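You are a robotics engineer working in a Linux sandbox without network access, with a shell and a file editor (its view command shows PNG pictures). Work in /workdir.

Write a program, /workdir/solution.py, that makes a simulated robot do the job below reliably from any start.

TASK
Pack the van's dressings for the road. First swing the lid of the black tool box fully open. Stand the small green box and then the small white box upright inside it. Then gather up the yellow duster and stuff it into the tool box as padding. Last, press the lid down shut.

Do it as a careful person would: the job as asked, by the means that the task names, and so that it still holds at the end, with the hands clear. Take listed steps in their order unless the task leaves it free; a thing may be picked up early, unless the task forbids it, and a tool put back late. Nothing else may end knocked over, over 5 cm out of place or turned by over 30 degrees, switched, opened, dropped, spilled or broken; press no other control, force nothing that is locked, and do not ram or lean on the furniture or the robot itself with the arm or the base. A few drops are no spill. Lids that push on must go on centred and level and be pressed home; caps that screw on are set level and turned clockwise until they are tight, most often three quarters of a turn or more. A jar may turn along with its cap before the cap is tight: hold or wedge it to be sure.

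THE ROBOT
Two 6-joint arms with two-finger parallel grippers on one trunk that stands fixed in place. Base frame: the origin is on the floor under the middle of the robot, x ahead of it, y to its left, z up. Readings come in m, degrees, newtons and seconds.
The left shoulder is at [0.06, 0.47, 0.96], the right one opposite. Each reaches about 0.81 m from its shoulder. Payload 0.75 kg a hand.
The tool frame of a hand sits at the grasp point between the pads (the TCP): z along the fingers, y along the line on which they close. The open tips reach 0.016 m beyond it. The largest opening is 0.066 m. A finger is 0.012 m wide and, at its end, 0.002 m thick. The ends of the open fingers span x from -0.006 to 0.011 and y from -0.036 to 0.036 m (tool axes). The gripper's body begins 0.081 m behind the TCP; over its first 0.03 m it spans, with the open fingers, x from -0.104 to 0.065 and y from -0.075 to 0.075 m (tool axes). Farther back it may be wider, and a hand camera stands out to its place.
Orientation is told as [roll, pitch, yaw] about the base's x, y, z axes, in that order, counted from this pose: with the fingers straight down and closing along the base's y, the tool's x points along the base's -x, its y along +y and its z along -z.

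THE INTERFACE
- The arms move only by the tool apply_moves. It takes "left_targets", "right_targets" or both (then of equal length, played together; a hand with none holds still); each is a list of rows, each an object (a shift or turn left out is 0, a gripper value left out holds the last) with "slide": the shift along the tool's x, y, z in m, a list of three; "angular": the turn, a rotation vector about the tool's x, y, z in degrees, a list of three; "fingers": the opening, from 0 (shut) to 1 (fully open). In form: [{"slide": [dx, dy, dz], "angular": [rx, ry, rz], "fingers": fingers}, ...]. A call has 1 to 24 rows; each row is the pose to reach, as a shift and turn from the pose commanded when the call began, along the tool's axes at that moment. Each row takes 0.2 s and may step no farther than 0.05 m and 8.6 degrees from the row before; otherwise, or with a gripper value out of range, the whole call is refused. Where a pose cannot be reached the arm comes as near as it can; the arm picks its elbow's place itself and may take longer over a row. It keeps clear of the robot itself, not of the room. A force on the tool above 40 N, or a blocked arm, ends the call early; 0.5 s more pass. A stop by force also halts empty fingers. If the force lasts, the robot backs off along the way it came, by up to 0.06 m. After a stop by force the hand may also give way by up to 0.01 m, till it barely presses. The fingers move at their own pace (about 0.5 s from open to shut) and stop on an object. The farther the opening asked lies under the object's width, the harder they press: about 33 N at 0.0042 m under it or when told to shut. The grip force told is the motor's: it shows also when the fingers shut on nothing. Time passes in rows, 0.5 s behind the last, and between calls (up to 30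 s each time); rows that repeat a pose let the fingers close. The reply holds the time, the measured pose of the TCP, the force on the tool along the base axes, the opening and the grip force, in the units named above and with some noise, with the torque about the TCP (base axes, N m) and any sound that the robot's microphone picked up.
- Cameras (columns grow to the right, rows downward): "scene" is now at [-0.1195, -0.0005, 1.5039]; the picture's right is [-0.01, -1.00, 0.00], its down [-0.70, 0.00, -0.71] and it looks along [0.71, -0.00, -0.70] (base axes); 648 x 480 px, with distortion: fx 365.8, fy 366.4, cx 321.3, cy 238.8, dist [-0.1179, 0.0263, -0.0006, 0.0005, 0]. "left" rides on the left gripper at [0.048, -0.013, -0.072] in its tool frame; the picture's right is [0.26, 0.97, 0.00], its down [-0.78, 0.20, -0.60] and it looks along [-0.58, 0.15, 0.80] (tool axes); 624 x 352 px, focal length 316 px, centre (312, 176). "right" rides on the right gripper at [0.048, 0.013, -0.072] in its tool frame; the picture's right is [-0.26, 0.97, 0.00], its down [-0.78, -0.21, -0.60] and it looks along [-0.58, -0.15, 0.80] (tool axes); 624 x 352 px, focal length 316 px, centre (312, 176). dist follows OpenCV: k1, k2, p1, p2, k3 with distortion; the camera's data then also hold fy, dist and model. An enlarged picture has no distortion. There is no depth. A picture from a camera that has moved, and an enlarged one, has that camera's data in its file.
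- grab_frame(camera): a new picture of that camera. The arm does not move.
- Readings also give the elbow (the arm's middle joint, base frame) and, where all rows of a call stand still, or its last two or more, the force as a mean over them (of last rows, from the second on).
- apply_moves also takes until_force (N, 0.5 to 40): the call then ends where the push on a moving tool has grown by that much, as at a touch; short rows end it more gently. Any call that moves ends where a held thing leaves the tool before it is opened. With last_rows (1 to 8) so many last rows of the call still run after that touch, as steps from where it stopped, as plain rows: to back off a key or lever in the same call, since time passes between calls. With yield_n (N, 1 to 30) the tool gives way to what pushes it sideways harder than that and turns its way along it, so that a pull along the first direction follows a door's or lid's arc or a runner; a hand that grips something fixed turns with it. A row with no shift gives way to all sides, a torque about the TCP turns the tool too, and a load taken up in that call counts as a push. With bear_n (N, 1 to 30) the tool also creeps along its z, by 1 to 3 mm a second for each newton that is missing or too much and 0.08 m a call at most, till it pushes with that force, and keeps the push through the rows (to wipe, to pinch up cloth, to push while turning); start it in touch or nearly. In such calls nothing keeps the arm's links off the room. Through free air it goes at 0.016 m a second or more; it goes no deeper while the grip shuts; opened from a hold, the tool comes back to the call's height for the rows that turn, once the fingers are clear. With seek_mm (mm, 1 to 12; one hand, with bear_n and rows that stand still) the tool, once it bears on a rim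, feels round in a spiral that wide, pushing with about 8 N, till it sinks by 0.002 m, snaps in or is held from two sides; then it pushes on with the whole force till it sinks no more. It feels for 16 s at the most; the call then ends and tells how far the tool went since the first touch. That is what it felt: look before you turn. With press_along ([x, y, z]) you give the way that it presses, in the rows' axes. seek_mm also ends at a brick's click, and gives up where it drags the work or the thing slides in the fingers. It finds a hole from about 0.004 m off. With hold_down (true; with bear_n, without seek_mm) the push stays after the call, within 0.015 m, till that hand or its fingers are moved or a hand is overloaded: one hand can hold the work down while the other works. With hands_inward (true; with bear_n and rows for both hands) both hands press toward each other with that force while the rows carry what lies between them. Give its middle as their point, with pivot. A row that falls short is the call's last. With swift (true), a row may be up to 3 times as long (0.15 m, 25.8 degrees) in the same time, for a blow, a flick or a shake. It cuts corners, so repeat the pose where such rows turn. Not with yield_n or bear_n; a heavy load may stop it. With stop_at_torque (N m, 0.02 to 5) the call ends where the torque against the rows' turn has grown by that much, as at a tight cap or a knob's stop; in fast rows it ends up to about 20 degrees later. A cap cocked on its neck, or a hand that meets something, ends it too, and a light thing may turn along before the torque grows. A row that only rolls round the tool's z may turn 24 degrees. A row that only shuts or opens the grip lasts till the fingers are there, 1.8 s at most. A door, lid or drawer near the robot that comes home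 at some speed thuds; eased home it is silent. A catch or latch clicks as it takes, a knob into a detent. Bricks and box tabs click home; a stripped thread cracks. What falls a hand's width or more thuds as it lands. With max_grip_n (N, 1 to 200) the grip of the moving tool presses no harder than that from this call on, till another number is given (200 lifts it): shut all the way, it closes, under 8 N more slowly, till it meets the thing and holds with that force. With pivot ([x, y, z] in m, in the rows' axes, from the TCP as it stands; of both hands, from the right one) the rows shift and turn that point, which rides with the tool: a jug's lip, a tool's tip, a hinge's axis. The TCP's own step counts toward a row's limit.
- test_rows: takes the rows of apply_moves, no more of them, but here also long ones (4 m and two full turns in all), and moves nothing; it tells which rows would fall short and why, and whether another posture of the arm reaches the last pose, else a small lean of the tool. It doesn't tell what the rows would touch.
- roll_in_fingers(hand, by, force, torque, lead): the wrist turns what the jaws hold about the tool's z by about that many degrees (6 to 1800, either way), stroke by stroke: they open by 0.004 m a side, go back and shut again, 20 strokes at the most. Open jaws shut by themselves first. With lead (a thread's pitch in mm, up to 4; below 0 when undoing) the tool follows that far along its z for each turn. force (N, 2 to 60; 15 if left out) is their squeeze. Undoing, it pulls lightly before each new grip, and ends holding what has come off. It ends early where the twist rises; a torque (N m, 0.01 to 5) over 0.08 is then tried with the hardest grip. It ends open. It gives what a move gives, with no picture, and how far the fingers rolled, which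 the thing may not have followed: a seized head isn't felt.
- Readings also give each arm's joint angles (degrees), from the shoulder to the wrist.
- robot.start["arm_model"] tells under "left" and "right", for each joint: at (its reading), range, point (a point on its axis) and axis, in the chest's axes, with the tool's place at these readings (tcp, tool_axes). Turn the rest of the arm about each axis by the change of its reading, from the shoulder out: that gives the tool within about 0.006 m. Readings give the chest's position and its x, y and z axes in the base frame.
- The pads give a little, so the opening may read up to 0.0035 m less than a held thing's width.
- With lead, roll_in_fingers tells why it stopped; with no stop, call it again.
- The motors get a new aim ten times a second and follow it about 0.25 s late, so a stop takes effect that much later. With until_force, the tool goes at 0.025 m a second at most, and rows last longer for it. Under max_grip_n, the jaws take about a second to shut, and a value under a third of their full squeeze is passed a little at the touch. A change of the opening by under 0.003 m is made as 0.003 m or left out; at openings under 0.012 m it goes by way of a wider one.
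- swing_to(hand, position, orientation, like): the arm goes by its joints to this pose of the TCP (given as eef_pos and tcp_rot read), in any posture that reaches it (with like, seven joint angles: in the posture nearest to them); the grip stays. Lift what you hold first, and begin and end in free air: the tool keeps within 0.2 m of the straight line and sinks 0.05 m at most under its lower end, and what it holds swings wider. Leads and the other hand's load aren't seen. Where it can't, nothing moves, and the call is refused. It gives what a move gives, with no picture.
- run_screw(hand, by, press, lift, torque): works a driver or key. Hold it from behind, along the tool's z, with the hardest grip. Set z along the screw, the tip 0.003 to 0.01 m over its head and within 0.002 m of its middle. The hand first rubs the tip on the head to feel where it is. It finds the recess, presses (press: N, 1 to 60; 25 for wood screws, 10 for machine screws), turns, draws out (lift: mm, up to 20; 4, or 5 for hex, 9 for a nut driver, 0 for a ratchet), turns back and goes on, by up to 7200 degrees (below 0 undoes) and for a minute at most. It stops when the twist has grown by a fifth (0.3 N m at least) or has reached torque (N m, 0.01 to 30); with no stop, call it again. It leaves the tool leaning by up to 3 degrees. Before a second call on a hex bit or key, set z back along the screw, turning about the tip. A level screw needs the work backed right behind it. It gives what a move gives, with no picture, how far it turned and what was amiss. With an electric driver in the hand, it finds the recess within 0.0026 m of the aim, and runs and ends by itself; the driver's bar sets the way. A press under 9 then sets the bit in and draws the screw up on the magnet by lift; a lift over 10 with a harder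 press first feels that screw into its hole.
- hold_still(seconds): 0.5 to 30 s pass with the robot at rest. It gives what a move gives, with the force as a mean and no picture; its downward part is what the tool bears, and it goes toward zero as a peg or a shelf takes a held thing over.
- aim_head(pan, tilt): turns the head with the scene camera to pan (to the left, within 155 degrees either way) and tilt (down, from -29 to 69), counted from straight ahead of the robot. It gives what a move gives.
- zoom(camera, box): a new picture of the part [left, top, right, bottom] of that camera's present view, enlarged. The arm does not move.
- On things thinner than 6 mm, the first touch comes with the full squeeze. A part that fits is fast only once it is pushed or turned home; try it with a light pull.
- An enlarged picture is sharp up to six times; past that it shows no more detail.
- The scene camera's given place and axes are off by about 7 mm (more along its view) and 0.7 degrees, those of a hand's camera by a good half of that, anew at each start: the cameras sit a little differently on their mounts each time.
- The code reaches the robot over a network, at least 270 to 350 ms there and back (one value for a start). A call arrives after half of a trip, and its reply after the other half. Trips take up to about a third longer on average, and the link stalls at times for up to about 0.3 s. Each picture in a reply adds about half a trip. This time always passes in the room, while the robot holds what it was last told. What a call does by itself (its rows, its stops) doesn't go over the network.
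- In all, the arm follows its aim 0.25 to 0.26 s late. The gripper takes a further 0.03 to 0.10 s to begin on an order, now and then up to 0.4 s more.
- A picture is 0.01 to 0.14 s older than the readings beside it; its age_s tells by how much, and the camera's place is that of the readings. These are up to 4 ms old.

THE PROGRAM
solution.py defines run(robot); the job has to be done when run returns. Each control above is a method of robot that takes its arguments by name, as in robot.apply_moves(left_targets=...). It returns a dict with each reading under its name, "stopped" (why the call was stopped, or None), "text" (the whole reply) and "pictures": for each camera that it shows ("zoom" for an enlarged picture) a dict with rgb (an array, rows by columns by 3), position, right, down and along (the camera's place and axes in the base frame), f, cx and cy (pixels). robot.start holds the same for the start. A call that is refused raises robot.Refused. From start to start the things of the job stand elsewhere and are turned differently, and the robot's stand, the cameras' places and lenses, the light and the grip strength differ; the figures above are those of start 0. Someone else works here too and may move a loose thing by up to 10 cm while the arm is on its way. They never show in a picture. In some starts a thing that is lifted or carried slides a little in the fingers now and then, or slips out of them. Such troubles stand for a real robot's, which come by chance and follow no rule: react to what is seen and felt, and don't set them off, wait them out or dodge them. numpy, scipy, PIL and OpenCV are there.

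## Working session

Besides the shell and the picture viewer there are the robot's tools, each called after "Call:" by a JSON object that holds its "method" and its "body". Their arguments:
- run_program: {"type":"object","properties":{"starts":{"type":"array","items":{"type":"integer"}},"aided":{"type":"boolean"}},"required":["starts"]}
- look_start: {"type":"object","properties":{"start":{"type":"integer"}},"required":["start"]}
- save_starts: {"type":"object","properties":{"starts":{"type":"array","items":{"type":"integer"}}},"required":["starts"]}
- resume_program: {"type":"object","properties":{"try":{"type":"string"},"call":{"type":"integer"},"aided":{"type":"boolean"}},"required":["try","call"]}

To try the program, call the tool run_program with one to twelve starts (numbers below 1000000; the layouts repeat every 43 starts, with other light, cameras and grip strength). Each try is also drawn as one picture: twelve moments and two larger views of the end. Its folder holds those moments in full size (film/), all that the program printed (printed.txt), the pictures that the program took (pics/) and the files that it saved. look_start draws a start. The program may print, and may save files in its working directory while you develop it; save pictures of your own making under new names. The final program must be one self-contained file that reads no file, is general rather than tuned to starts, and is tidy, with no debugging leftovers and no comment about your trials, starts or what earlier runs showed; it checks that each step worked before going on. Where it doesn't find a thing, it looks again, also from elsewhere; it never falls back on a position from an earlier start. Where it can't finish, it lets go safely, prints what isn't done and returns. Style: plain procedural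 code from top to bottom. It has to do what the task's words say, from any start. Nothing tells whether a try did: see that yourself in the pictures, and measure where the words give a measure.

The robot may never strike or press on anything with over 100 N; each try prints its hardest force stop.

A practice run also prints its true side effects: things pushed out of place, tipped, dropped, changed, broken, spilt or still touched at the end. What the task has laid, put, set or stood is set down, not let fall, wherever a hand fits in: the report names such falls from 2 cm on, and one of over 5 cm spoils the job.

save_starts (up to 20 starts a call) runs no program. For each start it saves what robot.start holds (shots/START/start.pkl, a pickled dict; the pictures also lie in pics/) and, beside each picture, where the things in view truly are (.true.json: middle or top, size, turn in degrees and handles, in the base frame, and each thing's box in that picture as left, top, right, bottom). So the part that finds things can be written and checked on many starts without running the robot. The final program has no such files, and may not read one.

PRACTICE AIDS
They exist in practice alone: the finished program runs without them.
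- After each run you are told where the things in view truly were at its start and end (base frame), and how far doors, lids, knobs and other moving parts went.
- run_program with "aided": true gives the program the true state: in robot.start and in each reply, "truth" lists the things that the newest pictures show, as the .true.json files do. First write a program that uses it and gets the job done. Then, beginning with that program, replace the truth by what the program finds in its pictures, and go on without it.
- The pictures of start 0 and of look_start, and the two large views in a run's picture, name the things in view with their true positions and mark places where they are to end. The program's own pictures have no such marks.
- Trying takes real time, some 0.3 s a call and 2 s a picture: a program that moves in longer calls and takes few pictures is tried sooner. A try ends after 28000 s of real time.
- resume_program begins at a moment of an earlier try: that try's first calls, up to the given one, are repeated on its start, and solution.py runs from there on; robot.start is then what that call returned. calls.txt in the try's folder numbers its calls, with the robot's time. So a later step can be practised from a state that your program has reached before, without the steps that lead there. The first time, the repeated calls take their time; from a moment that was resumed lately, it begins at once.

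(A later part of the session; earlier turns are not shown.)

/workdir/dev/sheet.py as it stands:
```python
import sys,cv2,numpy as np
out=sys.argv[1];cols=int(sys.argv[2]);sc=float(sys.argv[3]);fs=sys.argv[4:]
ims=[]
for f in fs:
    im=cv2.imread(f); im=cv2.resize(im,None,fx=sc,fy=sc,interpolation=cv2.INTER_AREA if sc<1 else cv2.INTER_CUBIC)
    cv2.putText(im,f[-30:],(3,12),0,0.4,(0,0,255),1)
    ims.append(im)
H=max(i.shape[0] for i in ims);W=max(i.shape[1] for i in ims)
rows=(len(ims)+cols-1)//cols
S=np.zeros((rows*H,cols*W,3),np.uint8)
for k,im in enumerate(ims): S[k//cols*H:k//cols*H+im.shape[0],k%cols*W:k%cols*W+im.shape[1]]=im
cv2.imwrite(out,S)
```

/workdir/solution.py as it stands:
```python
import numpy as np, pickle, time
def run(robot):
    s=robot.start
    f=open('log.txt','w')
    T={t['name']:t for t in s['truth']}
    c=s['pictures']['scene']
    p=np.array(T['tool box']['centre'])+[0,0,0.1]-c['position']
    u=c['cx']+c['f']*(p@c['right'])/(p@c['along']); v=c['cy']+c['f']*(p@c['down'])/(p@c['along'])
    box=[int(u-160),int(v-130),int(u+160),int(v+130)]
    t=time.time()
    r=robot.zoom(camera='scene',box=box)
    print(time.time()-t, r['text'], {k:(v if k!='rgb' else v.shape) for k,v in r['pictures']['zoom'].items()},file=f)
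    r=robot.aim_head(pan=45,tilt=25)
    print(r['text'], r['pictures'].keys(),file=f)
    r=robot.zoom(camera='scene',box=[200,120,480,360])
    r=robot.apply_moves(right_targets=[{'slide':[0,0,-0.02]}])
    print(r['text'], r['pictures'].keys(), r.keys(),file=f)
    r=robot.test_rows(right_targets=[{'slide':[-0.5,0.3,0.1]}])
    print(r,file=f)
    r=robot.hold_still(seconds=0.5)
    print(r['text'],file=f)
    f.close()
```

View /workdir/dev/a.jpg

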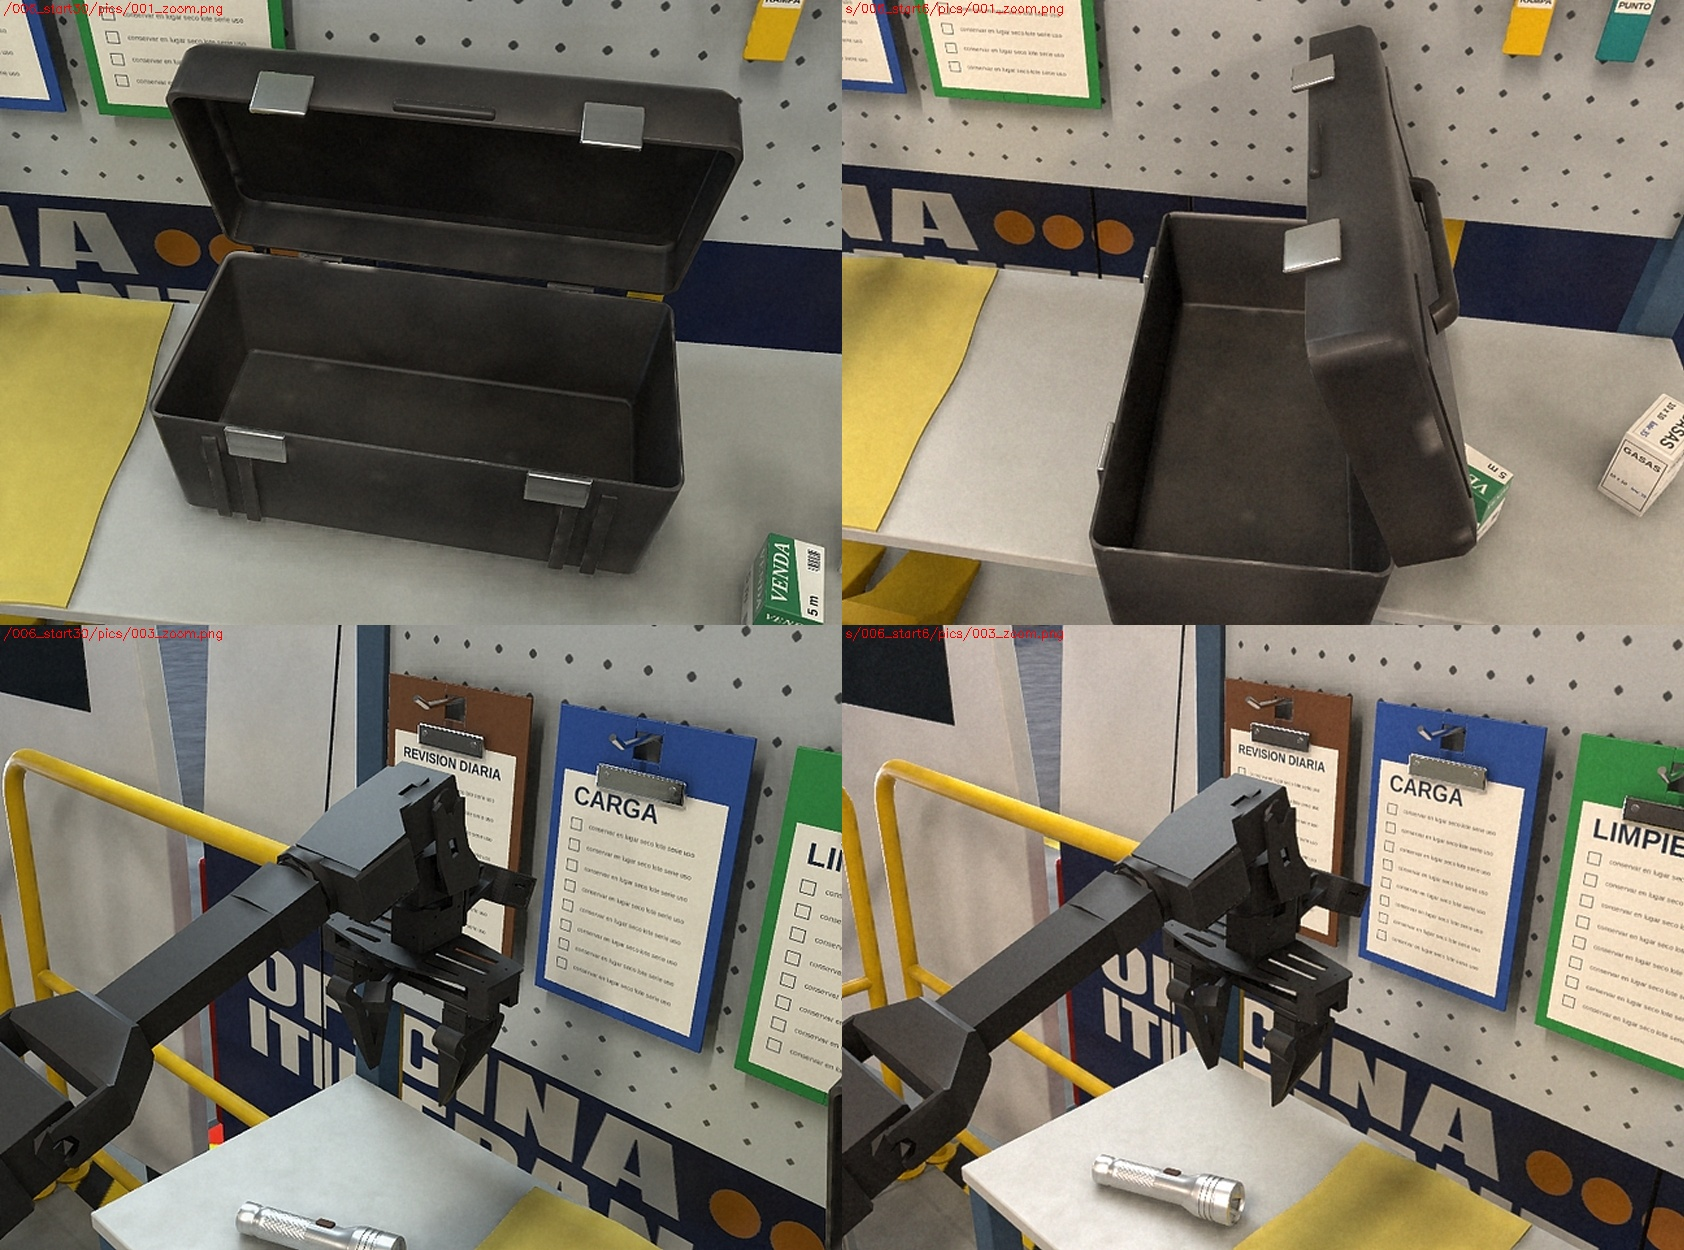

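View /workdir/runs/006_start30/film.png

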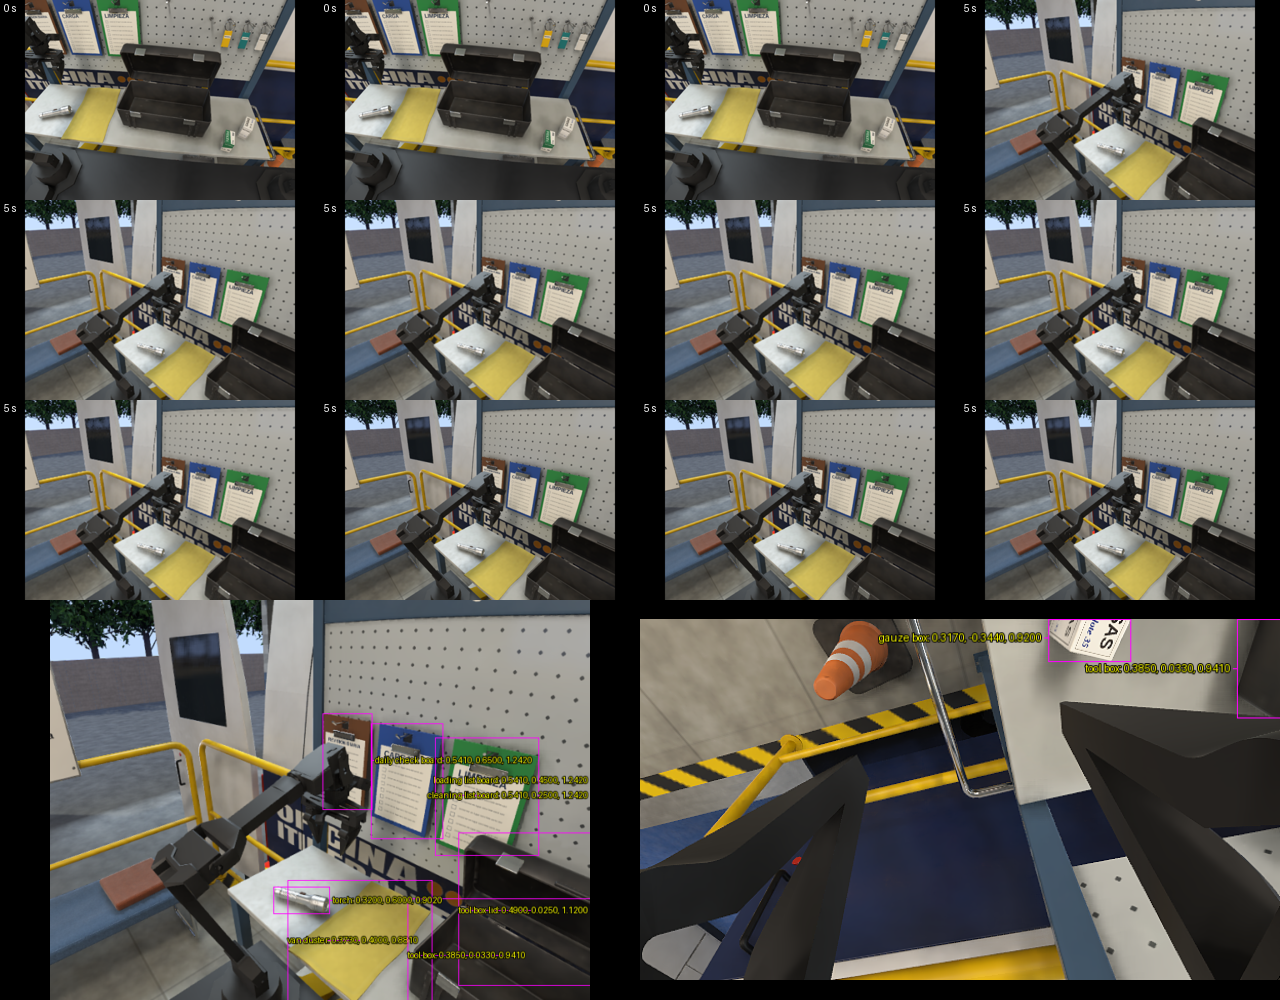

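```bash
cd /workdir; cat > dev/base0.py <<'E'
import numpy as np, pickle, time, cv2
from scipy.spatial.transform import Rotation as Rot
DOWN=np.diag([-1.,1.,-1.])
def rot_of(rpy): return Rot.from_euler('xyz',rpy,degrees=True).as_matrix()@DOWN
def rpy_of(R): return Rot.from_matrix(R@DOWN).as_euler('xyz',degrees=True)
def rv(v): return Rot.from_rotvec(v).as_matrix()
def tool_rot(head,tilt,flip=False):
    """fingers point along heading `head` (deg), `tilt` deg off straight down"""
    R=Rot.from_euler('ZY',[head,-tilt],degrees=True).as_matrix()@DOWN
    return R@np.diag([-1.,-1,1]) if flip else R
S={}
LOG=[]
def note(tag,r,**kw):
    d={k:v for k,v in r.items() if k!='pictures'}
    d['tag']=tag; d.update(kw); d['cmd']={s:(S[s][0].copy(),S[s][1].copy()) for s in ('left','right')}
    LOG.append(d); S['last']=r if 't' in r else S.get('last')
    pickle.dump(LOG,open('log.pkl','wb'))
    return r
def init(robot):
    S['left']=(np.array([.3,.47,1.16]),DOWN.copy()); S['right']=(np.array([.3,-.47,1.16]),DOWN.copy()); S['last']=robot.start
def meas(side):
    r=S['last']; return np.array(r[side+'_eef_pos']),rot_of(r[side+'_tcp_rot'])
def path(robot,side,poses,fingers=None,step=0.03,astep=6,hold=0,**kw):
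    p,R=S[side]; L=[]
    for p1,R1 in poses:
        p1=np.array(p1,float)
        w=Rot.from_matrix(R.T@R1).as_rotvec()
        n=max(1,int(np.ceil(max(np.linalg.norm(p1-p)/step,np.degrees(np.linalg.norm(w))/astep))))
        L+=[(p+(p1-p)*k/n,R@rv(w*k/n)) for k in range(1,n+1)]
        p,R=p1,R1
    L+=[L[-1]]*hold
    for i in range(0,len(L),24):
        p0,R0=S[side]; rows=[]
        for p,R in L[i:i+24]:
            row={'slide':(R0.T@(p-p0)).tolist(),'angular':Rot.from_matrix(R0.T@R).as_rotvec(degrees=True).tolist()}
            if fingers is not None: row['fingers']=fingers
            rows.append(row)
        r=robot.apply_moves(**{side+'_targets':rows},**kw)
        S[side]=(p,R)
        note('move',r,side=side)
        if r['stopped']:
            S[side]=meas(side); break
    return r
def swing(robot,side,p,R,**kw):
    r=robot.swing_to(hand=side,position=list(map(float,p)),orientation=rpy_of(R).tolist(),**kw)
    S[side]=(np.array(p,float),R); return note('swing',r,side=side)
def proj(c,P):
    d=np.asarray(P,float)-c['position']; z=d@c['along']; x=d@c['right']/z; y=d@c['down']/z
    if 'dist' in c:
        k1,k2,p1,p2,k3=c['dist']; r2=x*x+y*y; g=1+k1*r2+k2*r2*r2+k3*r2**3
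        x,y=x*g+2*p1*x*y+p2*(r2+2*x*x),y*g+p1*(r2+2*y*y)+2*p2*x*y
    return np.stack([c['cx']+c['f']*x,c['cy']+c.get('fy',c['f'])*y],-1)
def grab(robot,cam):
    r=robot.grab_frame(camera=cam); note('grab '+cam,r); return r['pictures'][cam]
def zoom_at(robot,c,P,half):
    u,v=proj(c,P); r=robot.zoom(camera='scene',box=[int(u-half*1.35),int(v-half),int(u+half*1.35),int(v+half)]); note('zoom',r); return r['pictures']['zoom']
E
cat dev/base0.py > solution.py; cat >> solution.py <<'E'
def run(robot):
    init(robot)
    note('head',robot.aim_head(pan=-45,tilt=25))
    c=grab(robot,'scene')
    P=np.array([.3,-.42,1.16])
    for head,tilt in [(0,0),(45,0),(-45,0),(-135,0),(45,-25),(45,30),(45,60),(-45,60)]:
        R=tool_rot(head,tilt)
        path(robot,'right',[(P,R)],hold=2)
        zoom_at(robot,c,P-0.1*R[:,2],110)
    path(robot,'right',[(P,tool_rot(45,0))],hold=4,fingers=0)
    zoom_at(robot,c,P+[0,0,.1],110)
    path(robot,'right',[(P,tool_rot(-45,0))],hold=4,fingers=0)
    zoom_at(robot,c,P+[0,0,.1],110)
    grab(robot,'right')
    path(robot,'right',[(P,tool_rot(0,0))],hold=4,fingers=1)
    note('head',robot.aim_head(pan=-20,tilt=45))
    T={t['name']:t for t in robot.start['truth']}
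    g=np.array(T['bandage box']['centre'])
    for dz,head,tilt in [(.15,0,0),(.1,0,0),(.1,60,0),(.1,-60,0),(.1,-120,0),(.1,0,-15),(.1,0,30),(.1,0,50)]:
        R=tool_rot(head,tilt)
        path(robot,'right',[(g+[0,0,dz],R)],hold=2)
        grab(robot,'right')
    R=tool_rot(0,0); 
    path(robot,'right',[(g+[0,0,.12],R),([.32,-.42,1.03],R),([.32,-.42,.93],R)],fingers=0)
    path(robot,'right',[([.32,-.42,.86],R)],until_force=10,step=0.005)
    note('still',robot.hold_still(seconds=1))
    path(robot,'right',[([.32,-.42,.95],R)],hold=3)
    swing(robot,'right',[.32,-.42,.95],R)
    note('still',robot.hold_still(seconds=1))
    path(robot,'right',[([.32,-.42,1.0],R),([.32,-.42,.95],R)],hold=3)
E
```

```text
(no output)
```

Call:
{"method": "run_program", "body": {"starts": [16], "aided": true}}

```text
start 16: the program ran to its end; ended at 94 s after 49 calls; force stops 0; side effects: none; picture: runs/007_start16/film.png
truly, at the start (base frame, m): tool box lid middle [0.549, 0.073, 1.12], turned to 68.0 degrees (shut 0.0, open 105.0); bandage box middle [0.345, -0.216, 0.912], turned -15.0 degrees; gauze box middle [0.492, -0.383, 0.92], turned 100.0 degrees; van duster middle [0.473, 0.4, 0.881], its own corners [[0.284, 0.496, 0.882], [0.296, 0.294, 0.881], [0.654, 0.31, 0.881], [0.643, 0.512, 0.881]], 100% lying open; tool box middle [0.444, 0.072, 0.941], turned -89.0 degrees; torch middle [0.42, 0.6, 0.902], turned -70.0 degrees; loading list board middle [0.641, 0.45, 1.242], turned -90.0 degrees; gate key middle [0.641, -0.355, 1.25], turned -90.0 degrees; kiosk key middle [0.641, -0.28, 1.25], turned -90.0 degrees; daily check board middle [0.641, 0.65, 1.242], turned -90.0 degrees; cleaning list board middle [0.641, 0.25, 1.242], turned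 -90.0 degrees; ramp key middle [0.641, -0.205, 1.25], turned -90.0 degrees
truly, at the end (base frame, m): tool box lid middle [0.549, 0.073, 1.12], turned to 68.0 degrees (shut 0.0, open 105.0); bandage box middle [0.345, -0.216, 0.912], turned -15.0 degrees; gauze box middle [0.492, -0.383, 0.92], turned 100.0 degrees; van duster middle [0.473, 0.4, 0.881], its own corners [[0.284, 0.496, 0.882], [0.296, 0.294, 0.881], [0.654, 0.31, 0.881], [0.643, 0.512, 0.881]], 100% lying open; tool box middle [0.444, 0.072, 0.941], turned -89.0 degrees; torch middle [0.42, 0.6, 0.902], turned -70.0 degrees; loading list board middle [0.641, 0.45, 1.242], turned -90.0 degrees; cleaning list board middle [0.641, 0.25, 1.242], turned -90.0 degrees; gate key middle [0.641, -0.355, 1.25], turned -90.0 degrees
truly, parts that move: tool box lid turns from 0 (shut) to 105 (open) degrees: 68 at the start, 68 to 68 on the way, 68 at the end
```

```bash
cd /workdir; cat > dev/showlog.py <<'E'
import pickle,sys,numpy as np
sys.path.insert(0,'/workdir/dev')
from base0 import *
L=pickle.load(open(sys.argv[1]+'/log.pkl','rb'))
a=int(sys.argv[2]) if len(sys.argv)>2 else 0; b=int(sys.argv[3]) if len(sys.argv)>3 else 10**6
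np.set_printoptions(precision=1,suppress=True,linewidth=200)
for i,d in enumerate(L):
    if not a<=i<=b or 't' not in d or d['tag'].startswith(('grab','zoom','head')): continue
    s=d.get('side') or s; p,R=d['cmd'][s]
    e=np.array(d[s+'_eef_pos'])-p; w=Rot.from_matrix(rot_of(d[s+'_tcp_rot'])@R.T).as_rotvec(degrees=True)
    lid=[t['now'] for t in d.get('truth',[]) if 'now' in t]
    print(i+1,d['tag'],s[0],d['t'],(np.array(d[s+'_eef_pos'])*1000).round(),'e',e*1000,w,'F',d[s+'_wrist_force'],'g',d[s+'_grip_width'],d[s+'_finger_force'],lid,d['stopped'] or '',[ (k,v) for k,v in d.items() if 'sound' in k or 'heard' in k or 'short' in k] or '')
E
python3 dev/showlog.py runs/007_start16; ls runs/007_start16/pics | grep png | tr '\n' ' '
```

```text
3 move r 4.1 [ 298. -422. 1158.] e [-2.5 -2.2 -2.1] [-0.1  0.4  0.1] F [-9.0, -2.2, -10.7] g 0.066 0.0 [68.0]  
5 move r 7.7 [ 298. -421. 1158.] e [-2.  -0.6 -2.1] [-0.4  0.4  0. ] F [-5.5, -1.9, -6.8] g 0.066 0.0 [68.0]  
7 move r 12.7 [ 298. -420. 1158.] e [-1.6 -0.3 -2.1] [-0.1  0.3  0.3] F [-8.9, -1.1, -10.1] g 0.066 0.1 [68.0]  
9 move r 17.7 [ 298. -420. 1158.] e [-1.8 -0.1 -1.9] [-0.4  0.4  0.3] F [-4.0, -2.5, -4.7] g 0.066 0.0 [68.0]  
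11 move r 20.1 [ 303. -420. 1156.] e [ 3.1 -0.5 -3.9] [ 18.9  18.9 114.6] F [10.1, 2.0, 7.4] g 0.066 0.0 [68.0]  
12 move r 21.2 [ 303. -421. 1156.] e [ 3.4 -1.2 -3.7] [ 24.6  24.3 149.2] F [7.2, 0.1, 3.5] g 0.066 0.0 [68.0]  
14 move r 23.8 [ 300. -422. 1157.] e [-0.3 -2.5 -2.6] [-15.2  -0.3 153.4] F [-10.9, -3.4, -11.5] g 0.066 0.1 [68.0]  
16 move r 25.5 [ 300. -422. 1157.] e [-0.5 -2.5 -2.6] [-49.8 -22.2 147.3] F [-8.6, -2.2, -7.2] g 0.066 0.1 [68.0]  
18 move r 27.2 [ 300. -423. 1157.] e [-0.3 -3.  -3.2] [  43.8  -16.5 -109.7] F [-10.7, -2.1, -9.4] g 0.066 0.1 [68.0]  
20 move r 33.0 [ 303. -423. 1155.] e [ 2.8 -2.6 -4.9] [  43.2  -16.  -110.3] F [7.4, 4.8, 11.1] g 0.0 16.6 [68.0]  
22 move r 38.6 [ 303. -423. 1154.] e [ 2.9 -3.2 -5.9] [  42.9  -16.  -109.9] F [6.0, 1.3, 6.5] g 0.0 16.7 [68.0]  
25 move r 43.1 [ 303. -424. 1155.] e [ 2.6 -4.  -5.4] [  43.2  -16.  -110.6] F [4.0, -1.2, 1.3] g 0.066 0.0 [68.0]  
27 move r 47.7 [ 495. -545. 1165.] e [ 150.4 -328.8  103. ] [  43.4  -16.  -110.5] F [-13.1, 6.2, -9.6] g 0.066 0.0 [68.0]  
29 move r 50.0 [ 525. -540. 1133.] e [ 180.3 -323.5  121.2] [  43.9  -16.3 -110.4] F [1.1, -1.4, 6.2] g 0.066 0.0 [68.0]  
31 move r 54.0 [ 527. -538. 1129.] e [ 182.4 -322.5  116.6] [  43.7  -16.  -110.5] F [1.1, -1.4, 6.1] g 0.066 0.1 [68.0]  
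33 move r 59.8 [ 528. -538. 1127.] e [ 182.5 -322.2  115.4] [  43.5  -16.  -109.8] F [-0.2, 0.1, 2.0] g 0.066 0.1 [68.0]  
35 move r 62.4 [ 527. -539. 1126.] e [ 182.  -323.4  114. ] [ 33.  -26.6 -72.8] F [4.0, -1.2, 7.4] g 0.066 0.1 [68.0]  
37 move r 68.6 [ 526. -539. 1126.] e [ 181.5 -323.   113.9] [ 33.6 -26.2 -73.6] F [-11.3, 5.8, -5.9] g 0.066 0.1 [68.0]  
39 move r 72.1 [ 531. -541. 1114.] e [ 186.1 -325.1  101.9] [ 32.1 -25.4 -74. ] F [17.8, 0.3, 4.8] g 0.066 0.0 [68.0]  
41 move r 74.7 [ 526. -539. 1128.] e [ 181.1 -323.3  116.3] [ 33.6 -26.8 -73.2] F [-4.6, -3.2, 1.8] g 0.066 0.1 [68.0]  
43 move r 80.2 [ 416. -541.  934.] e [  96.  -120.7    4. ] [ 33.3 -26.8 -73.1] F [-6.8, 1.2, 1.8] g 0.0 16.6 [68.0]  
44 move r 84.0 [ 460. -530.  879.] e [ 139.7 -110.3   19.2] [ 33.2 -26.3 -73.3] F [-10.7, 1.9, 4.5] g 0.0 16.9 [68.0]  
45 still r 85.9 [ 460. -530.  879.] e [ 139.8 -110.3   19.1] [ 33.3 -26.4 -73.4] F [-11.9, 2.8, 5.1] g 0.0 16.4 [68.0]  
46 move r 88.0 [ 408. -542.  943.] e [  88.  -122.5   -7.1] [ 33.  -25.7 -73.4] F [14.2, -4.0, -5.4] g 0.0 16.3 [68.0]  
47 swing r 90.1 [ 316. -421.  939.] e [ -3.6  -1.2 -11. ] [-0.2  1.8 -0.6] F [1.7, -0.2, -9.5] g 0.0 16.7 [68.0]  
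48 still r 91.9 [ 316. -421.  939.] e [ -4.   -1.1 -11. ] [-0.4  1.9 -0.4] F [2.1, -1.2, -9.9] g 0.0 16.7 [68.0]  
49 move r 94.2 [ 319. -419.  951.] e [-1.   0.6  1. ] [-0.  -0.1 -0.1] F [-0.3, 0.3, 6.8] g 0.0 16.4 [68.0]  
000_left.png 000_right.png 000_scene.png 002_scene.png 004_zoom.png 007_zoom.png 009_zoom.png 012_zoom.png 016_zoom.png 018_zoom.png 021_zoom.png 023_zoom.png 026_zoom.png 029_zoom.png 030_right.png 035_right.png 038_right.png 040_right.png 043_right.png 045_right.png 048_right.png 050_right.png 053_right.png 
```

```bash
cd /workdir; python3 - <<'E'
import pickle
L=pickle.load(open('runs/007_start16/log.pkl','rb'))
for i in (10,11,43,46):
    print(i+1,L[i]['stopped'],[l for l in L[i]['text'].split('\n') if not l.startswith(('left_','chest','head','t:','right_m','right_w','right_g','right_f'))])
E
python3 dev/sheet.py dev/a.jpg 3 1.0 runs/007_start16/pics/0{04,07,09,12,18,23}_zoom.png
```

```text
11 None ['right_eef_pos: [0.3031, -0.4205, 1.1561]', 'right_tcp_rot: [5.4, 0.2, -160.8]', 'right_joint angles: [15.9, -18.7, 0.0, 91.0, -5.7, 107.2, 174.9]', 'right_elbow: [0.022, -0.481, 1.263]', 'right hand out of reach, approached as far as the arm can: row 5 (row 5: joint 6 at its end (1 is at the shoulder); short by 0.001 m and 3.0 degrees)', "right joints allow a turn about the tool's z of: [0.0, -350.0]"]
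12 None ['right_eef_pos: [0.3034, -0.4212, 1.1563]', 'right_tcp_rot: [5.7, 0.2, -161.2]', 'right_joint angles: [15.9, -18.7, 0.0, 91.0, -5.9, 107.2, 175.3]', 'right_elbow: [0.022, -0.481, 1.263]', 'right hand out of reach, approached as far as the arm can: row 1 (row 1: joint 6 at its end (1 is at the shoulder); short by 0.001 m and 6.0 degrees)', "right joints allow a turn about the tool's z of: [0.0, -350.0]"]
44 None ['right_eef_pos: [0.4597, -0.5303, 0.8792]', 'right_tcp_rot: [39.4, -0.1, -76.6]', 'right_joint angles: [-18.0, 5.2, 0.0, 132.0, 68.9, 20.7, -2.9]', 'right_elbow: [0.1419, -0.4971, 1.253]', "right joints allow a turn about the tool's z of: [180.0, -170.0]"]
47 None ['right_eef_pos: [0.3164, -0.4212, 0.939]', 'right_tcp_rot: [-0.2, 1.8, -0.6]', 'right_joint angles: [10.7, -12.0, 0.0, 127.1, 0.2, 66.8, 11.2]', 'right_elbow: [0.0561, -0.471, 1.266]']
```

View /workdir/dev/a.jpg

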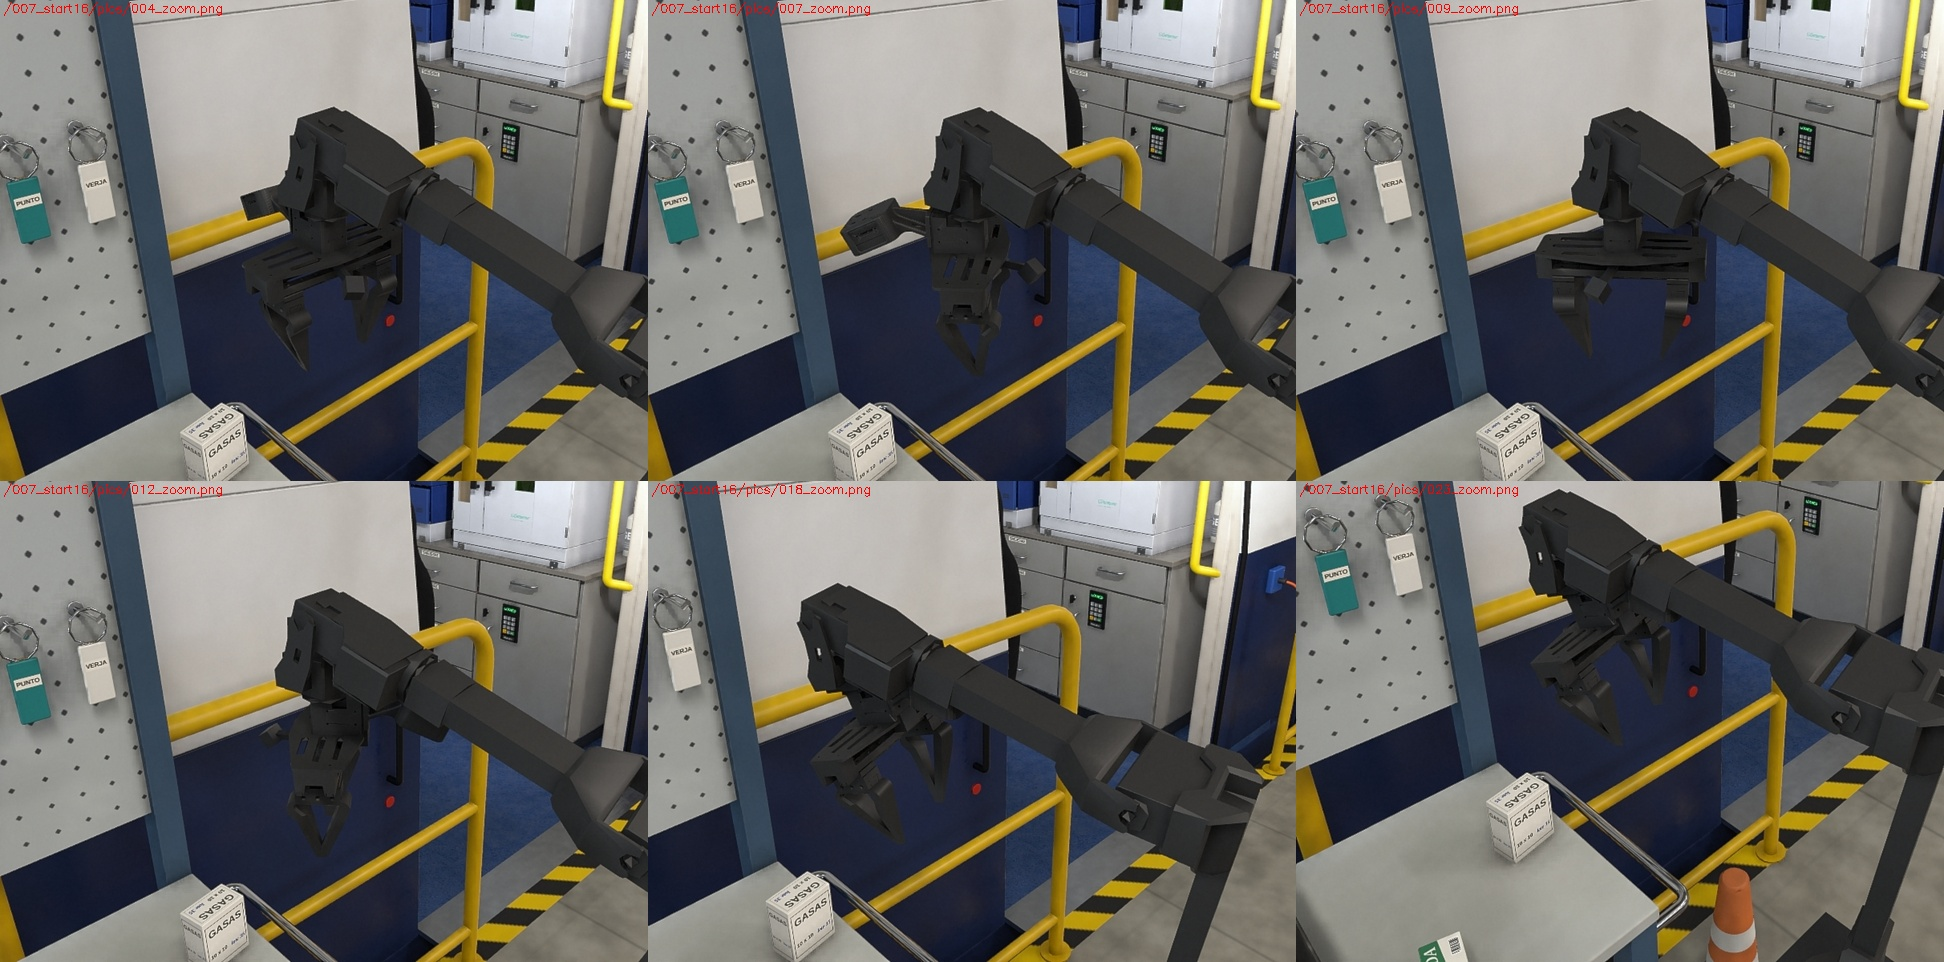

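```bash
cd /workdir; cat > dev/kin0.py <<'E'
import numpy as np, json, cv2, pickle
from base0 import *
def Rx(a): return rv([a,0,0])
def Ry(a): return rv([0,a,0])
def Rz(a): return rv([0,0,a])
def frames(side,j):
    s=1 if side=='right' else -1
    q=np.radians([s*j[0],j[1],j[3],s*j[4],j[5],s*j[6]])
    sh=np.array([.06,-s*.47,.96])
    U=Rz(q[0])@Ry(q[1]); el=sh+U@[.06,0,.3]
    F=U@Ry(q[2]-np.pi/2); w=el+F@[.3,0,0]
    L=F@Rx(q[3]); H=L@Ry(q[4]); T=H@Rx(q[5])@np.array([[0,0,1],[0,1,0],[-1,0,0.]])
    return dict(U=(sh,U),F=(el,F),L=(w,L),H=(w,H),T=(w+0.1997*H[:,0],T))
def loadpic(f):
    c={k:(np.array(v) if isinstance(v,list) else v) for k,v in json.load(open(f[:-4]+'.json')).items()}
    c['rgb']=cv2.imread(f)[:,:,::-1].copy(); return c
E
cat > dev/t1.py <<'E'
from kin0 import *
L=pickle.load(open('../runs/007_start16/log.pkl','rb'))
for d in L:
    if d['tag']=='move':
        f=frames('right',d['right_joint angles']); e=f['T'][0]-d['right_eef_pos']; a=Rot.from_matrix(f['T'][1].T@rot_of(d['right_tcp_rot'])).magnitude()
        if abs(e).max()>0.0012 or a>0.005: print(e,a)
out=[]
for pic,call,plane in [('007',5,'xz'),('009',7,'yz'),('012',9,'xz')]:
    c=loadpic(f'../runs/007_start16/pics/{pic}_zoom.png'); d=L[call-1]; f=frames('right',d['right_joint angles'])
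    p,R=f['T']; S=3
    im=cv2.resize((255*(c['rgb']/255.)**0.55).astype(np.uint8)[:,:,::-1],None,fx=S,fy=S,interpolation=cv2.INTER_CUBIC)
    def ln(a,b,col):
        u=(proj(c,np.array([p+R@a,p+R@b]))+.5)*S-.5; cv2.line(im,tuple(u[0].astype(int)),tuple(u[1].astype(int)),col,1)
    e=np.array([1,0,0]) if plane=='xz' else np.array([0,1,0]); z=np.array([0,0,1.])
    for k in np.arange(-.1,.101,.02): ln(e*k+z*.02,e*k-z*.24,(0,255,255) if abs(k)<1e-6 else (0,160,0))
    for k in np.arange(-.24,.021,.02): ln(e*-.1+z*k,e*.1+z*k,(0,255,255) if min(abs(k),abs(k+.1),abs(k+.2))<1e-6 else (0,160,0))
    out.append(im[270:1200,540:1200] if pic!='012' else im[270:1200,750:1410])
cv2.imwrite('a.jpg',np.hstack(out))
E
cd dev; python3 t1.py
```

```text
(no output)
```

View /workdir/dev/a.jpg

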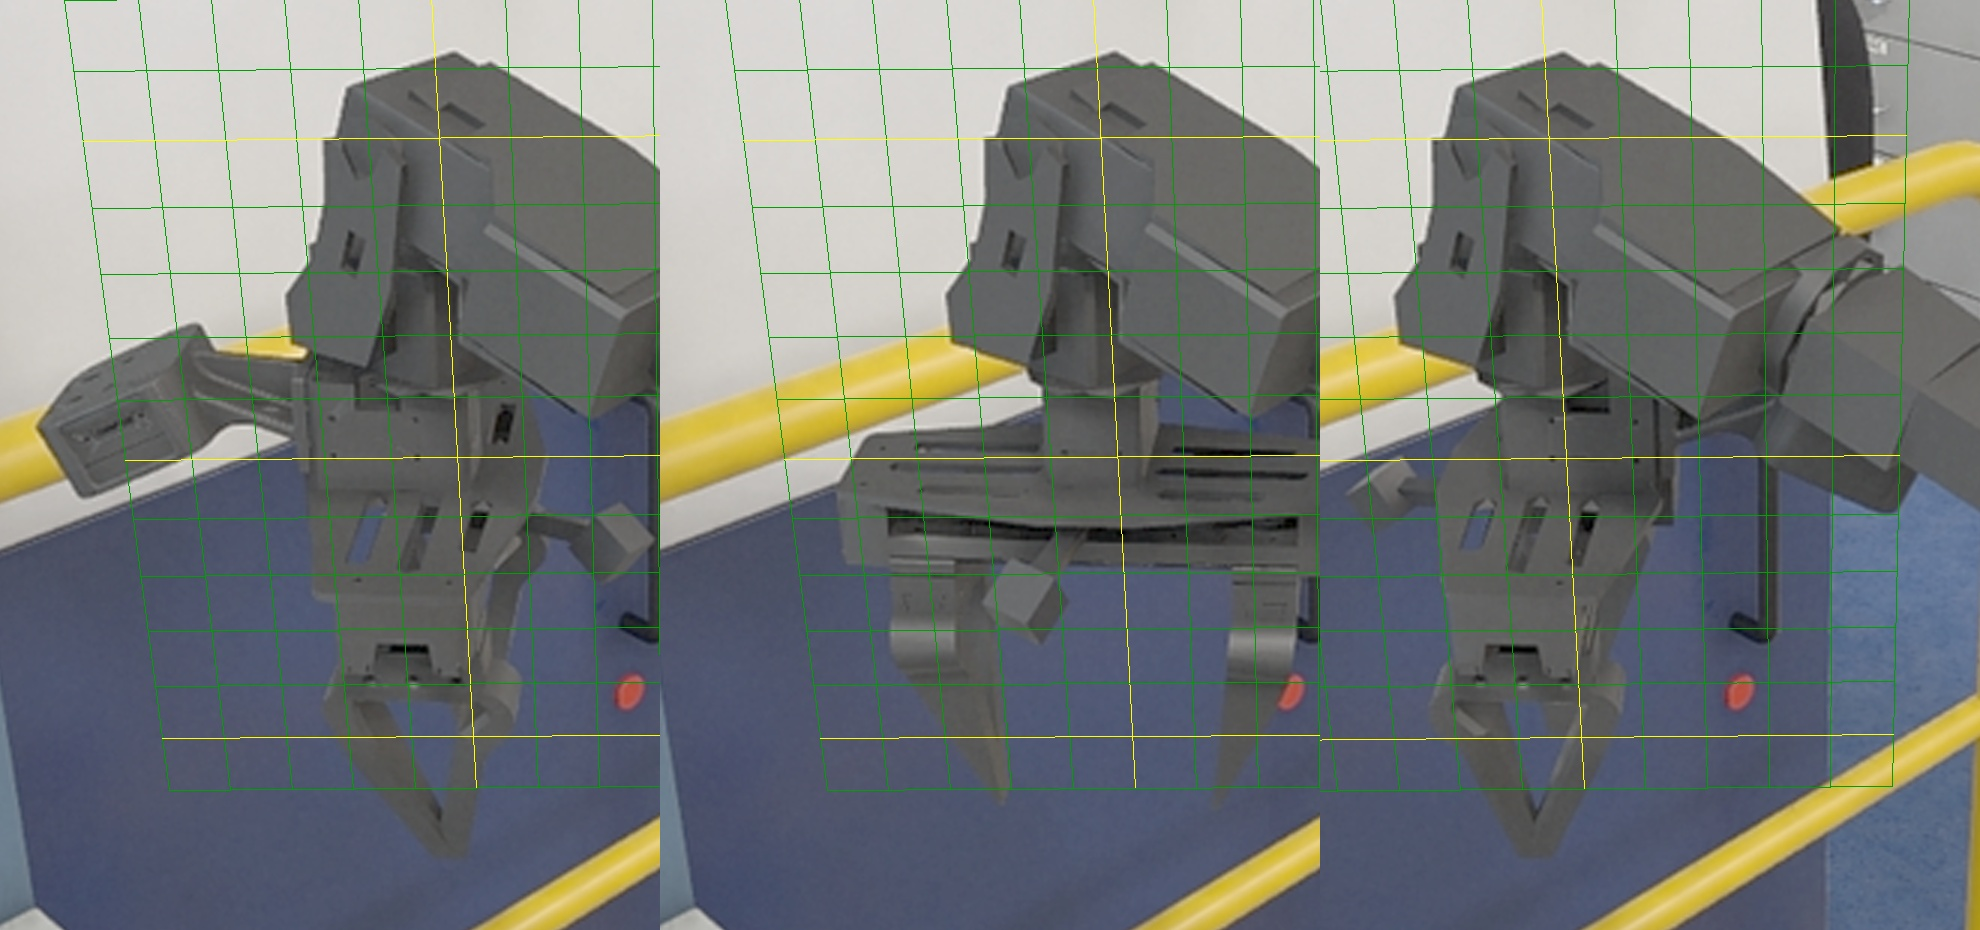

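```bash
cd /workdir/dev; cat > t2.py <<'E'
from kin0 import *
def rrect(hx,hy,r,n=4):
    P=[]
    for k,(sx,sy) in enumerate([(1,1),(-1,1),(-1,-1),(1,-1)]):
        for a in np.linspace(0,np.pi/2,n)+k*np.pi/2: P.append([sx*(hx-r)+r*np.cos(a),sy*(hy-r)+r*np.sin(a)])
    return np.array(P)
out=[]
for f,cx,cy,yaw in [('../runs/006_start30/pics/001_zoom.png',.385,.033,-94),('../runs/006_start6/pics/001_zoom.png',.391,.04,-177)]:
    c=loadpic(f); S=2
    im=cv2.resize((255*(c['rgb']/255.)**0.55).astype(np.uint8)[:,:,::-1],None,fx=S,fy=S,interpolation=cv2.INTER_CUBIC)
    B=Rz(np.radians(yaw)); o=np.array([cx,cy,.88])
    def poly(P,col):
        u=(proj(c,P@B.T+o)+.5)*S-.5; cv2.polylines(im,[(u*16).astype(np.int32)],True,col,1,cv2.LINE_AA,4)
    rr=rrect(.2,.104,.012)
    poly(np.c_[rr,np.full(len(rr),.123)],(0,255,255)); poly(np.c_[rrect(.19,.094,.012),np.zeros(len(rr))],(0,255,0))
    Lr=Rx(-np.radians(68)); h=np.array([0,.106,.124])
    for b in (0.0,0.045): poly(np.c_[rr-[0,.106],np.full(len(rr),b)]@Lr.T+h,(0,0,255))
    out.append(im[:, 180:1200] if cx<.39 else im[:,300:1100])
cv2.imwrite('a.jpg',np.hstack(out))
E
python3 t2.py
```

```text
(no output)
```

View /workdir/dev/a.jpg

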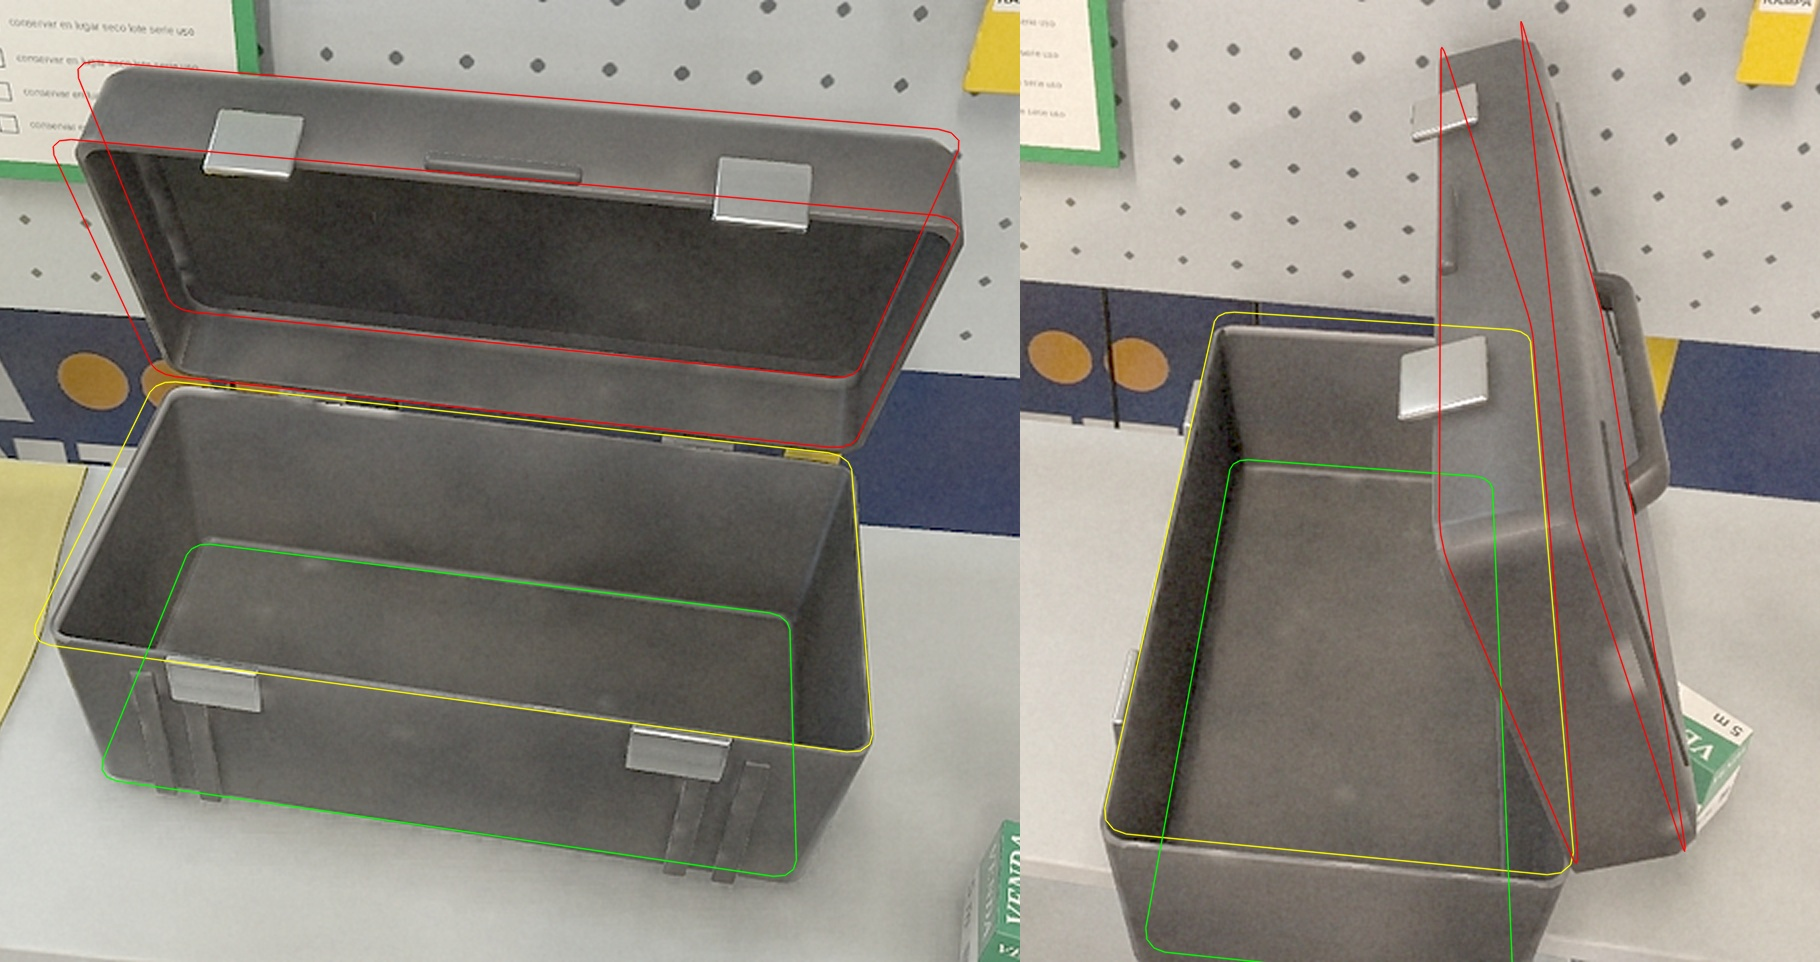

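```bash
cd /workdir; cat dev/base0.py > solution.py; cat >> solution.py <<'E'
def lidpt(T,ang,X,a,b):
    y=np.radians(T['tool box']['yaw']); B=rv([0,0,y]); o=np.array(T['tool box']['centre']); o[2]=.88
    return o+B@(np.array([0,.106,.124])+rv([-np.radians(ang),0,0])@[X,-a,b])
def run(robot):
    init(robot)
    T={t['name']:t for t in robot.start['truth']}
    R=tool_rot(25,60); z=R[:,2]
    tip=lambda ang,b=.045: lidpt(T,ang,.14,.15,b)-0.016*z
    path(robot,'right',[([.28,-.3,1.18],R),(tip(68)-0.09*z+[0,0,-.04],R),(tip(60),R)],fingers=0)
    for ang in range(66,118,4):
        r=path(robot,'right',[(tip(ang),R)],step=0.006)
        if r['stopped']: break
    note('still',robot.hold_still(seconds=1),side='right')
    p=meas('right')[0]
    path(robot,'right',[(p-0.09*z,R)])
    grab(robot,'scene')
    T2={t['name']:t for t in S['last']['truth']}
    a0=T2['tool box lid']['now']
    R=tool_rot(T2['tool box']['yaw']+90,55); z=R[:,2]
    g=lambda ang: lidpt(T2,ang,.195,.15,.012)
    path(robot,'right',[(g(a0)-.06*z,R)],fingers=1,hold=2)
    grab(robot,'right')
    path(robot,'right',[(g(a0),R)],fingers=1,hold=2)
    grab(robot,'right')
    path(robot,'right',[(g(a0),R)],fingers=0,hold=4)
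    for ang in np.arange(a0-5,44,-5):
        R=tool_rot(T2['tool box']['yaw']+90,55+max(0,85-ang)*.6)
        r=path(robot,'right',[(g(ang),R)],step=0.006)
        if r['stopped']: break
    grab(robot,'scene')
    p=meas('right')[0]
    path(robot,'right',[(p,R)],fingers=1,hold=4)
    path(robot,'right',[(p-0.07*R[:,2],R)])
    note('still',robot.hold_still(seconds=2),side='right')
    grab(robot,'scene')
    T2={t['name']:t for t in S['last']['truth']}
    a0=T2['tool box lid']['now']
    R=tool_rot(45,30); z=R[:,2]
    tip=lambda ang: lidpt(T2,ang,.12,.17,.052)-0.016*z
    path(robot,'right',[([.24,-.25,1.26],R),(tip(a0+12)+[0,0,.04],R),(tip(a0+6),R)],fingers=0)
    for ang in np.arange(a0,-12,-4):
        r=path(robot,'right',[(tip(ang),R)],step=0.006)
        if r['stopped']: break
    p=meas('right')[0]
    path(robot,'right',[(p+[0,0,.08],R)])
    grab(robot,'scene')
E
cat >> dev/showlog.py <<'E'
E
python3 - <<'E'
s=open('/workdir/dev/showlog.py').read()
s=s.replace("lid=[t['now'] for t in d.get('truth',[]) if 'now' in t]","lid=[t['now'] for t in d.get('truth',[]) if 'now' in t]+[(t['centre'],t['yaw'],t['tilt']) for t in d.get('truth',[]) if t['name']=='tool box' and 'tilt' in t]")
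s=s.replace("'e',e*1000,w,","'e',(e*1000).round(),").replace("or 'short' in k]","or 'short' in k or 'reach' in k]")
open('/workdir/dev/showlog.py','w').write(s)
E
```

```text
(no output)
```

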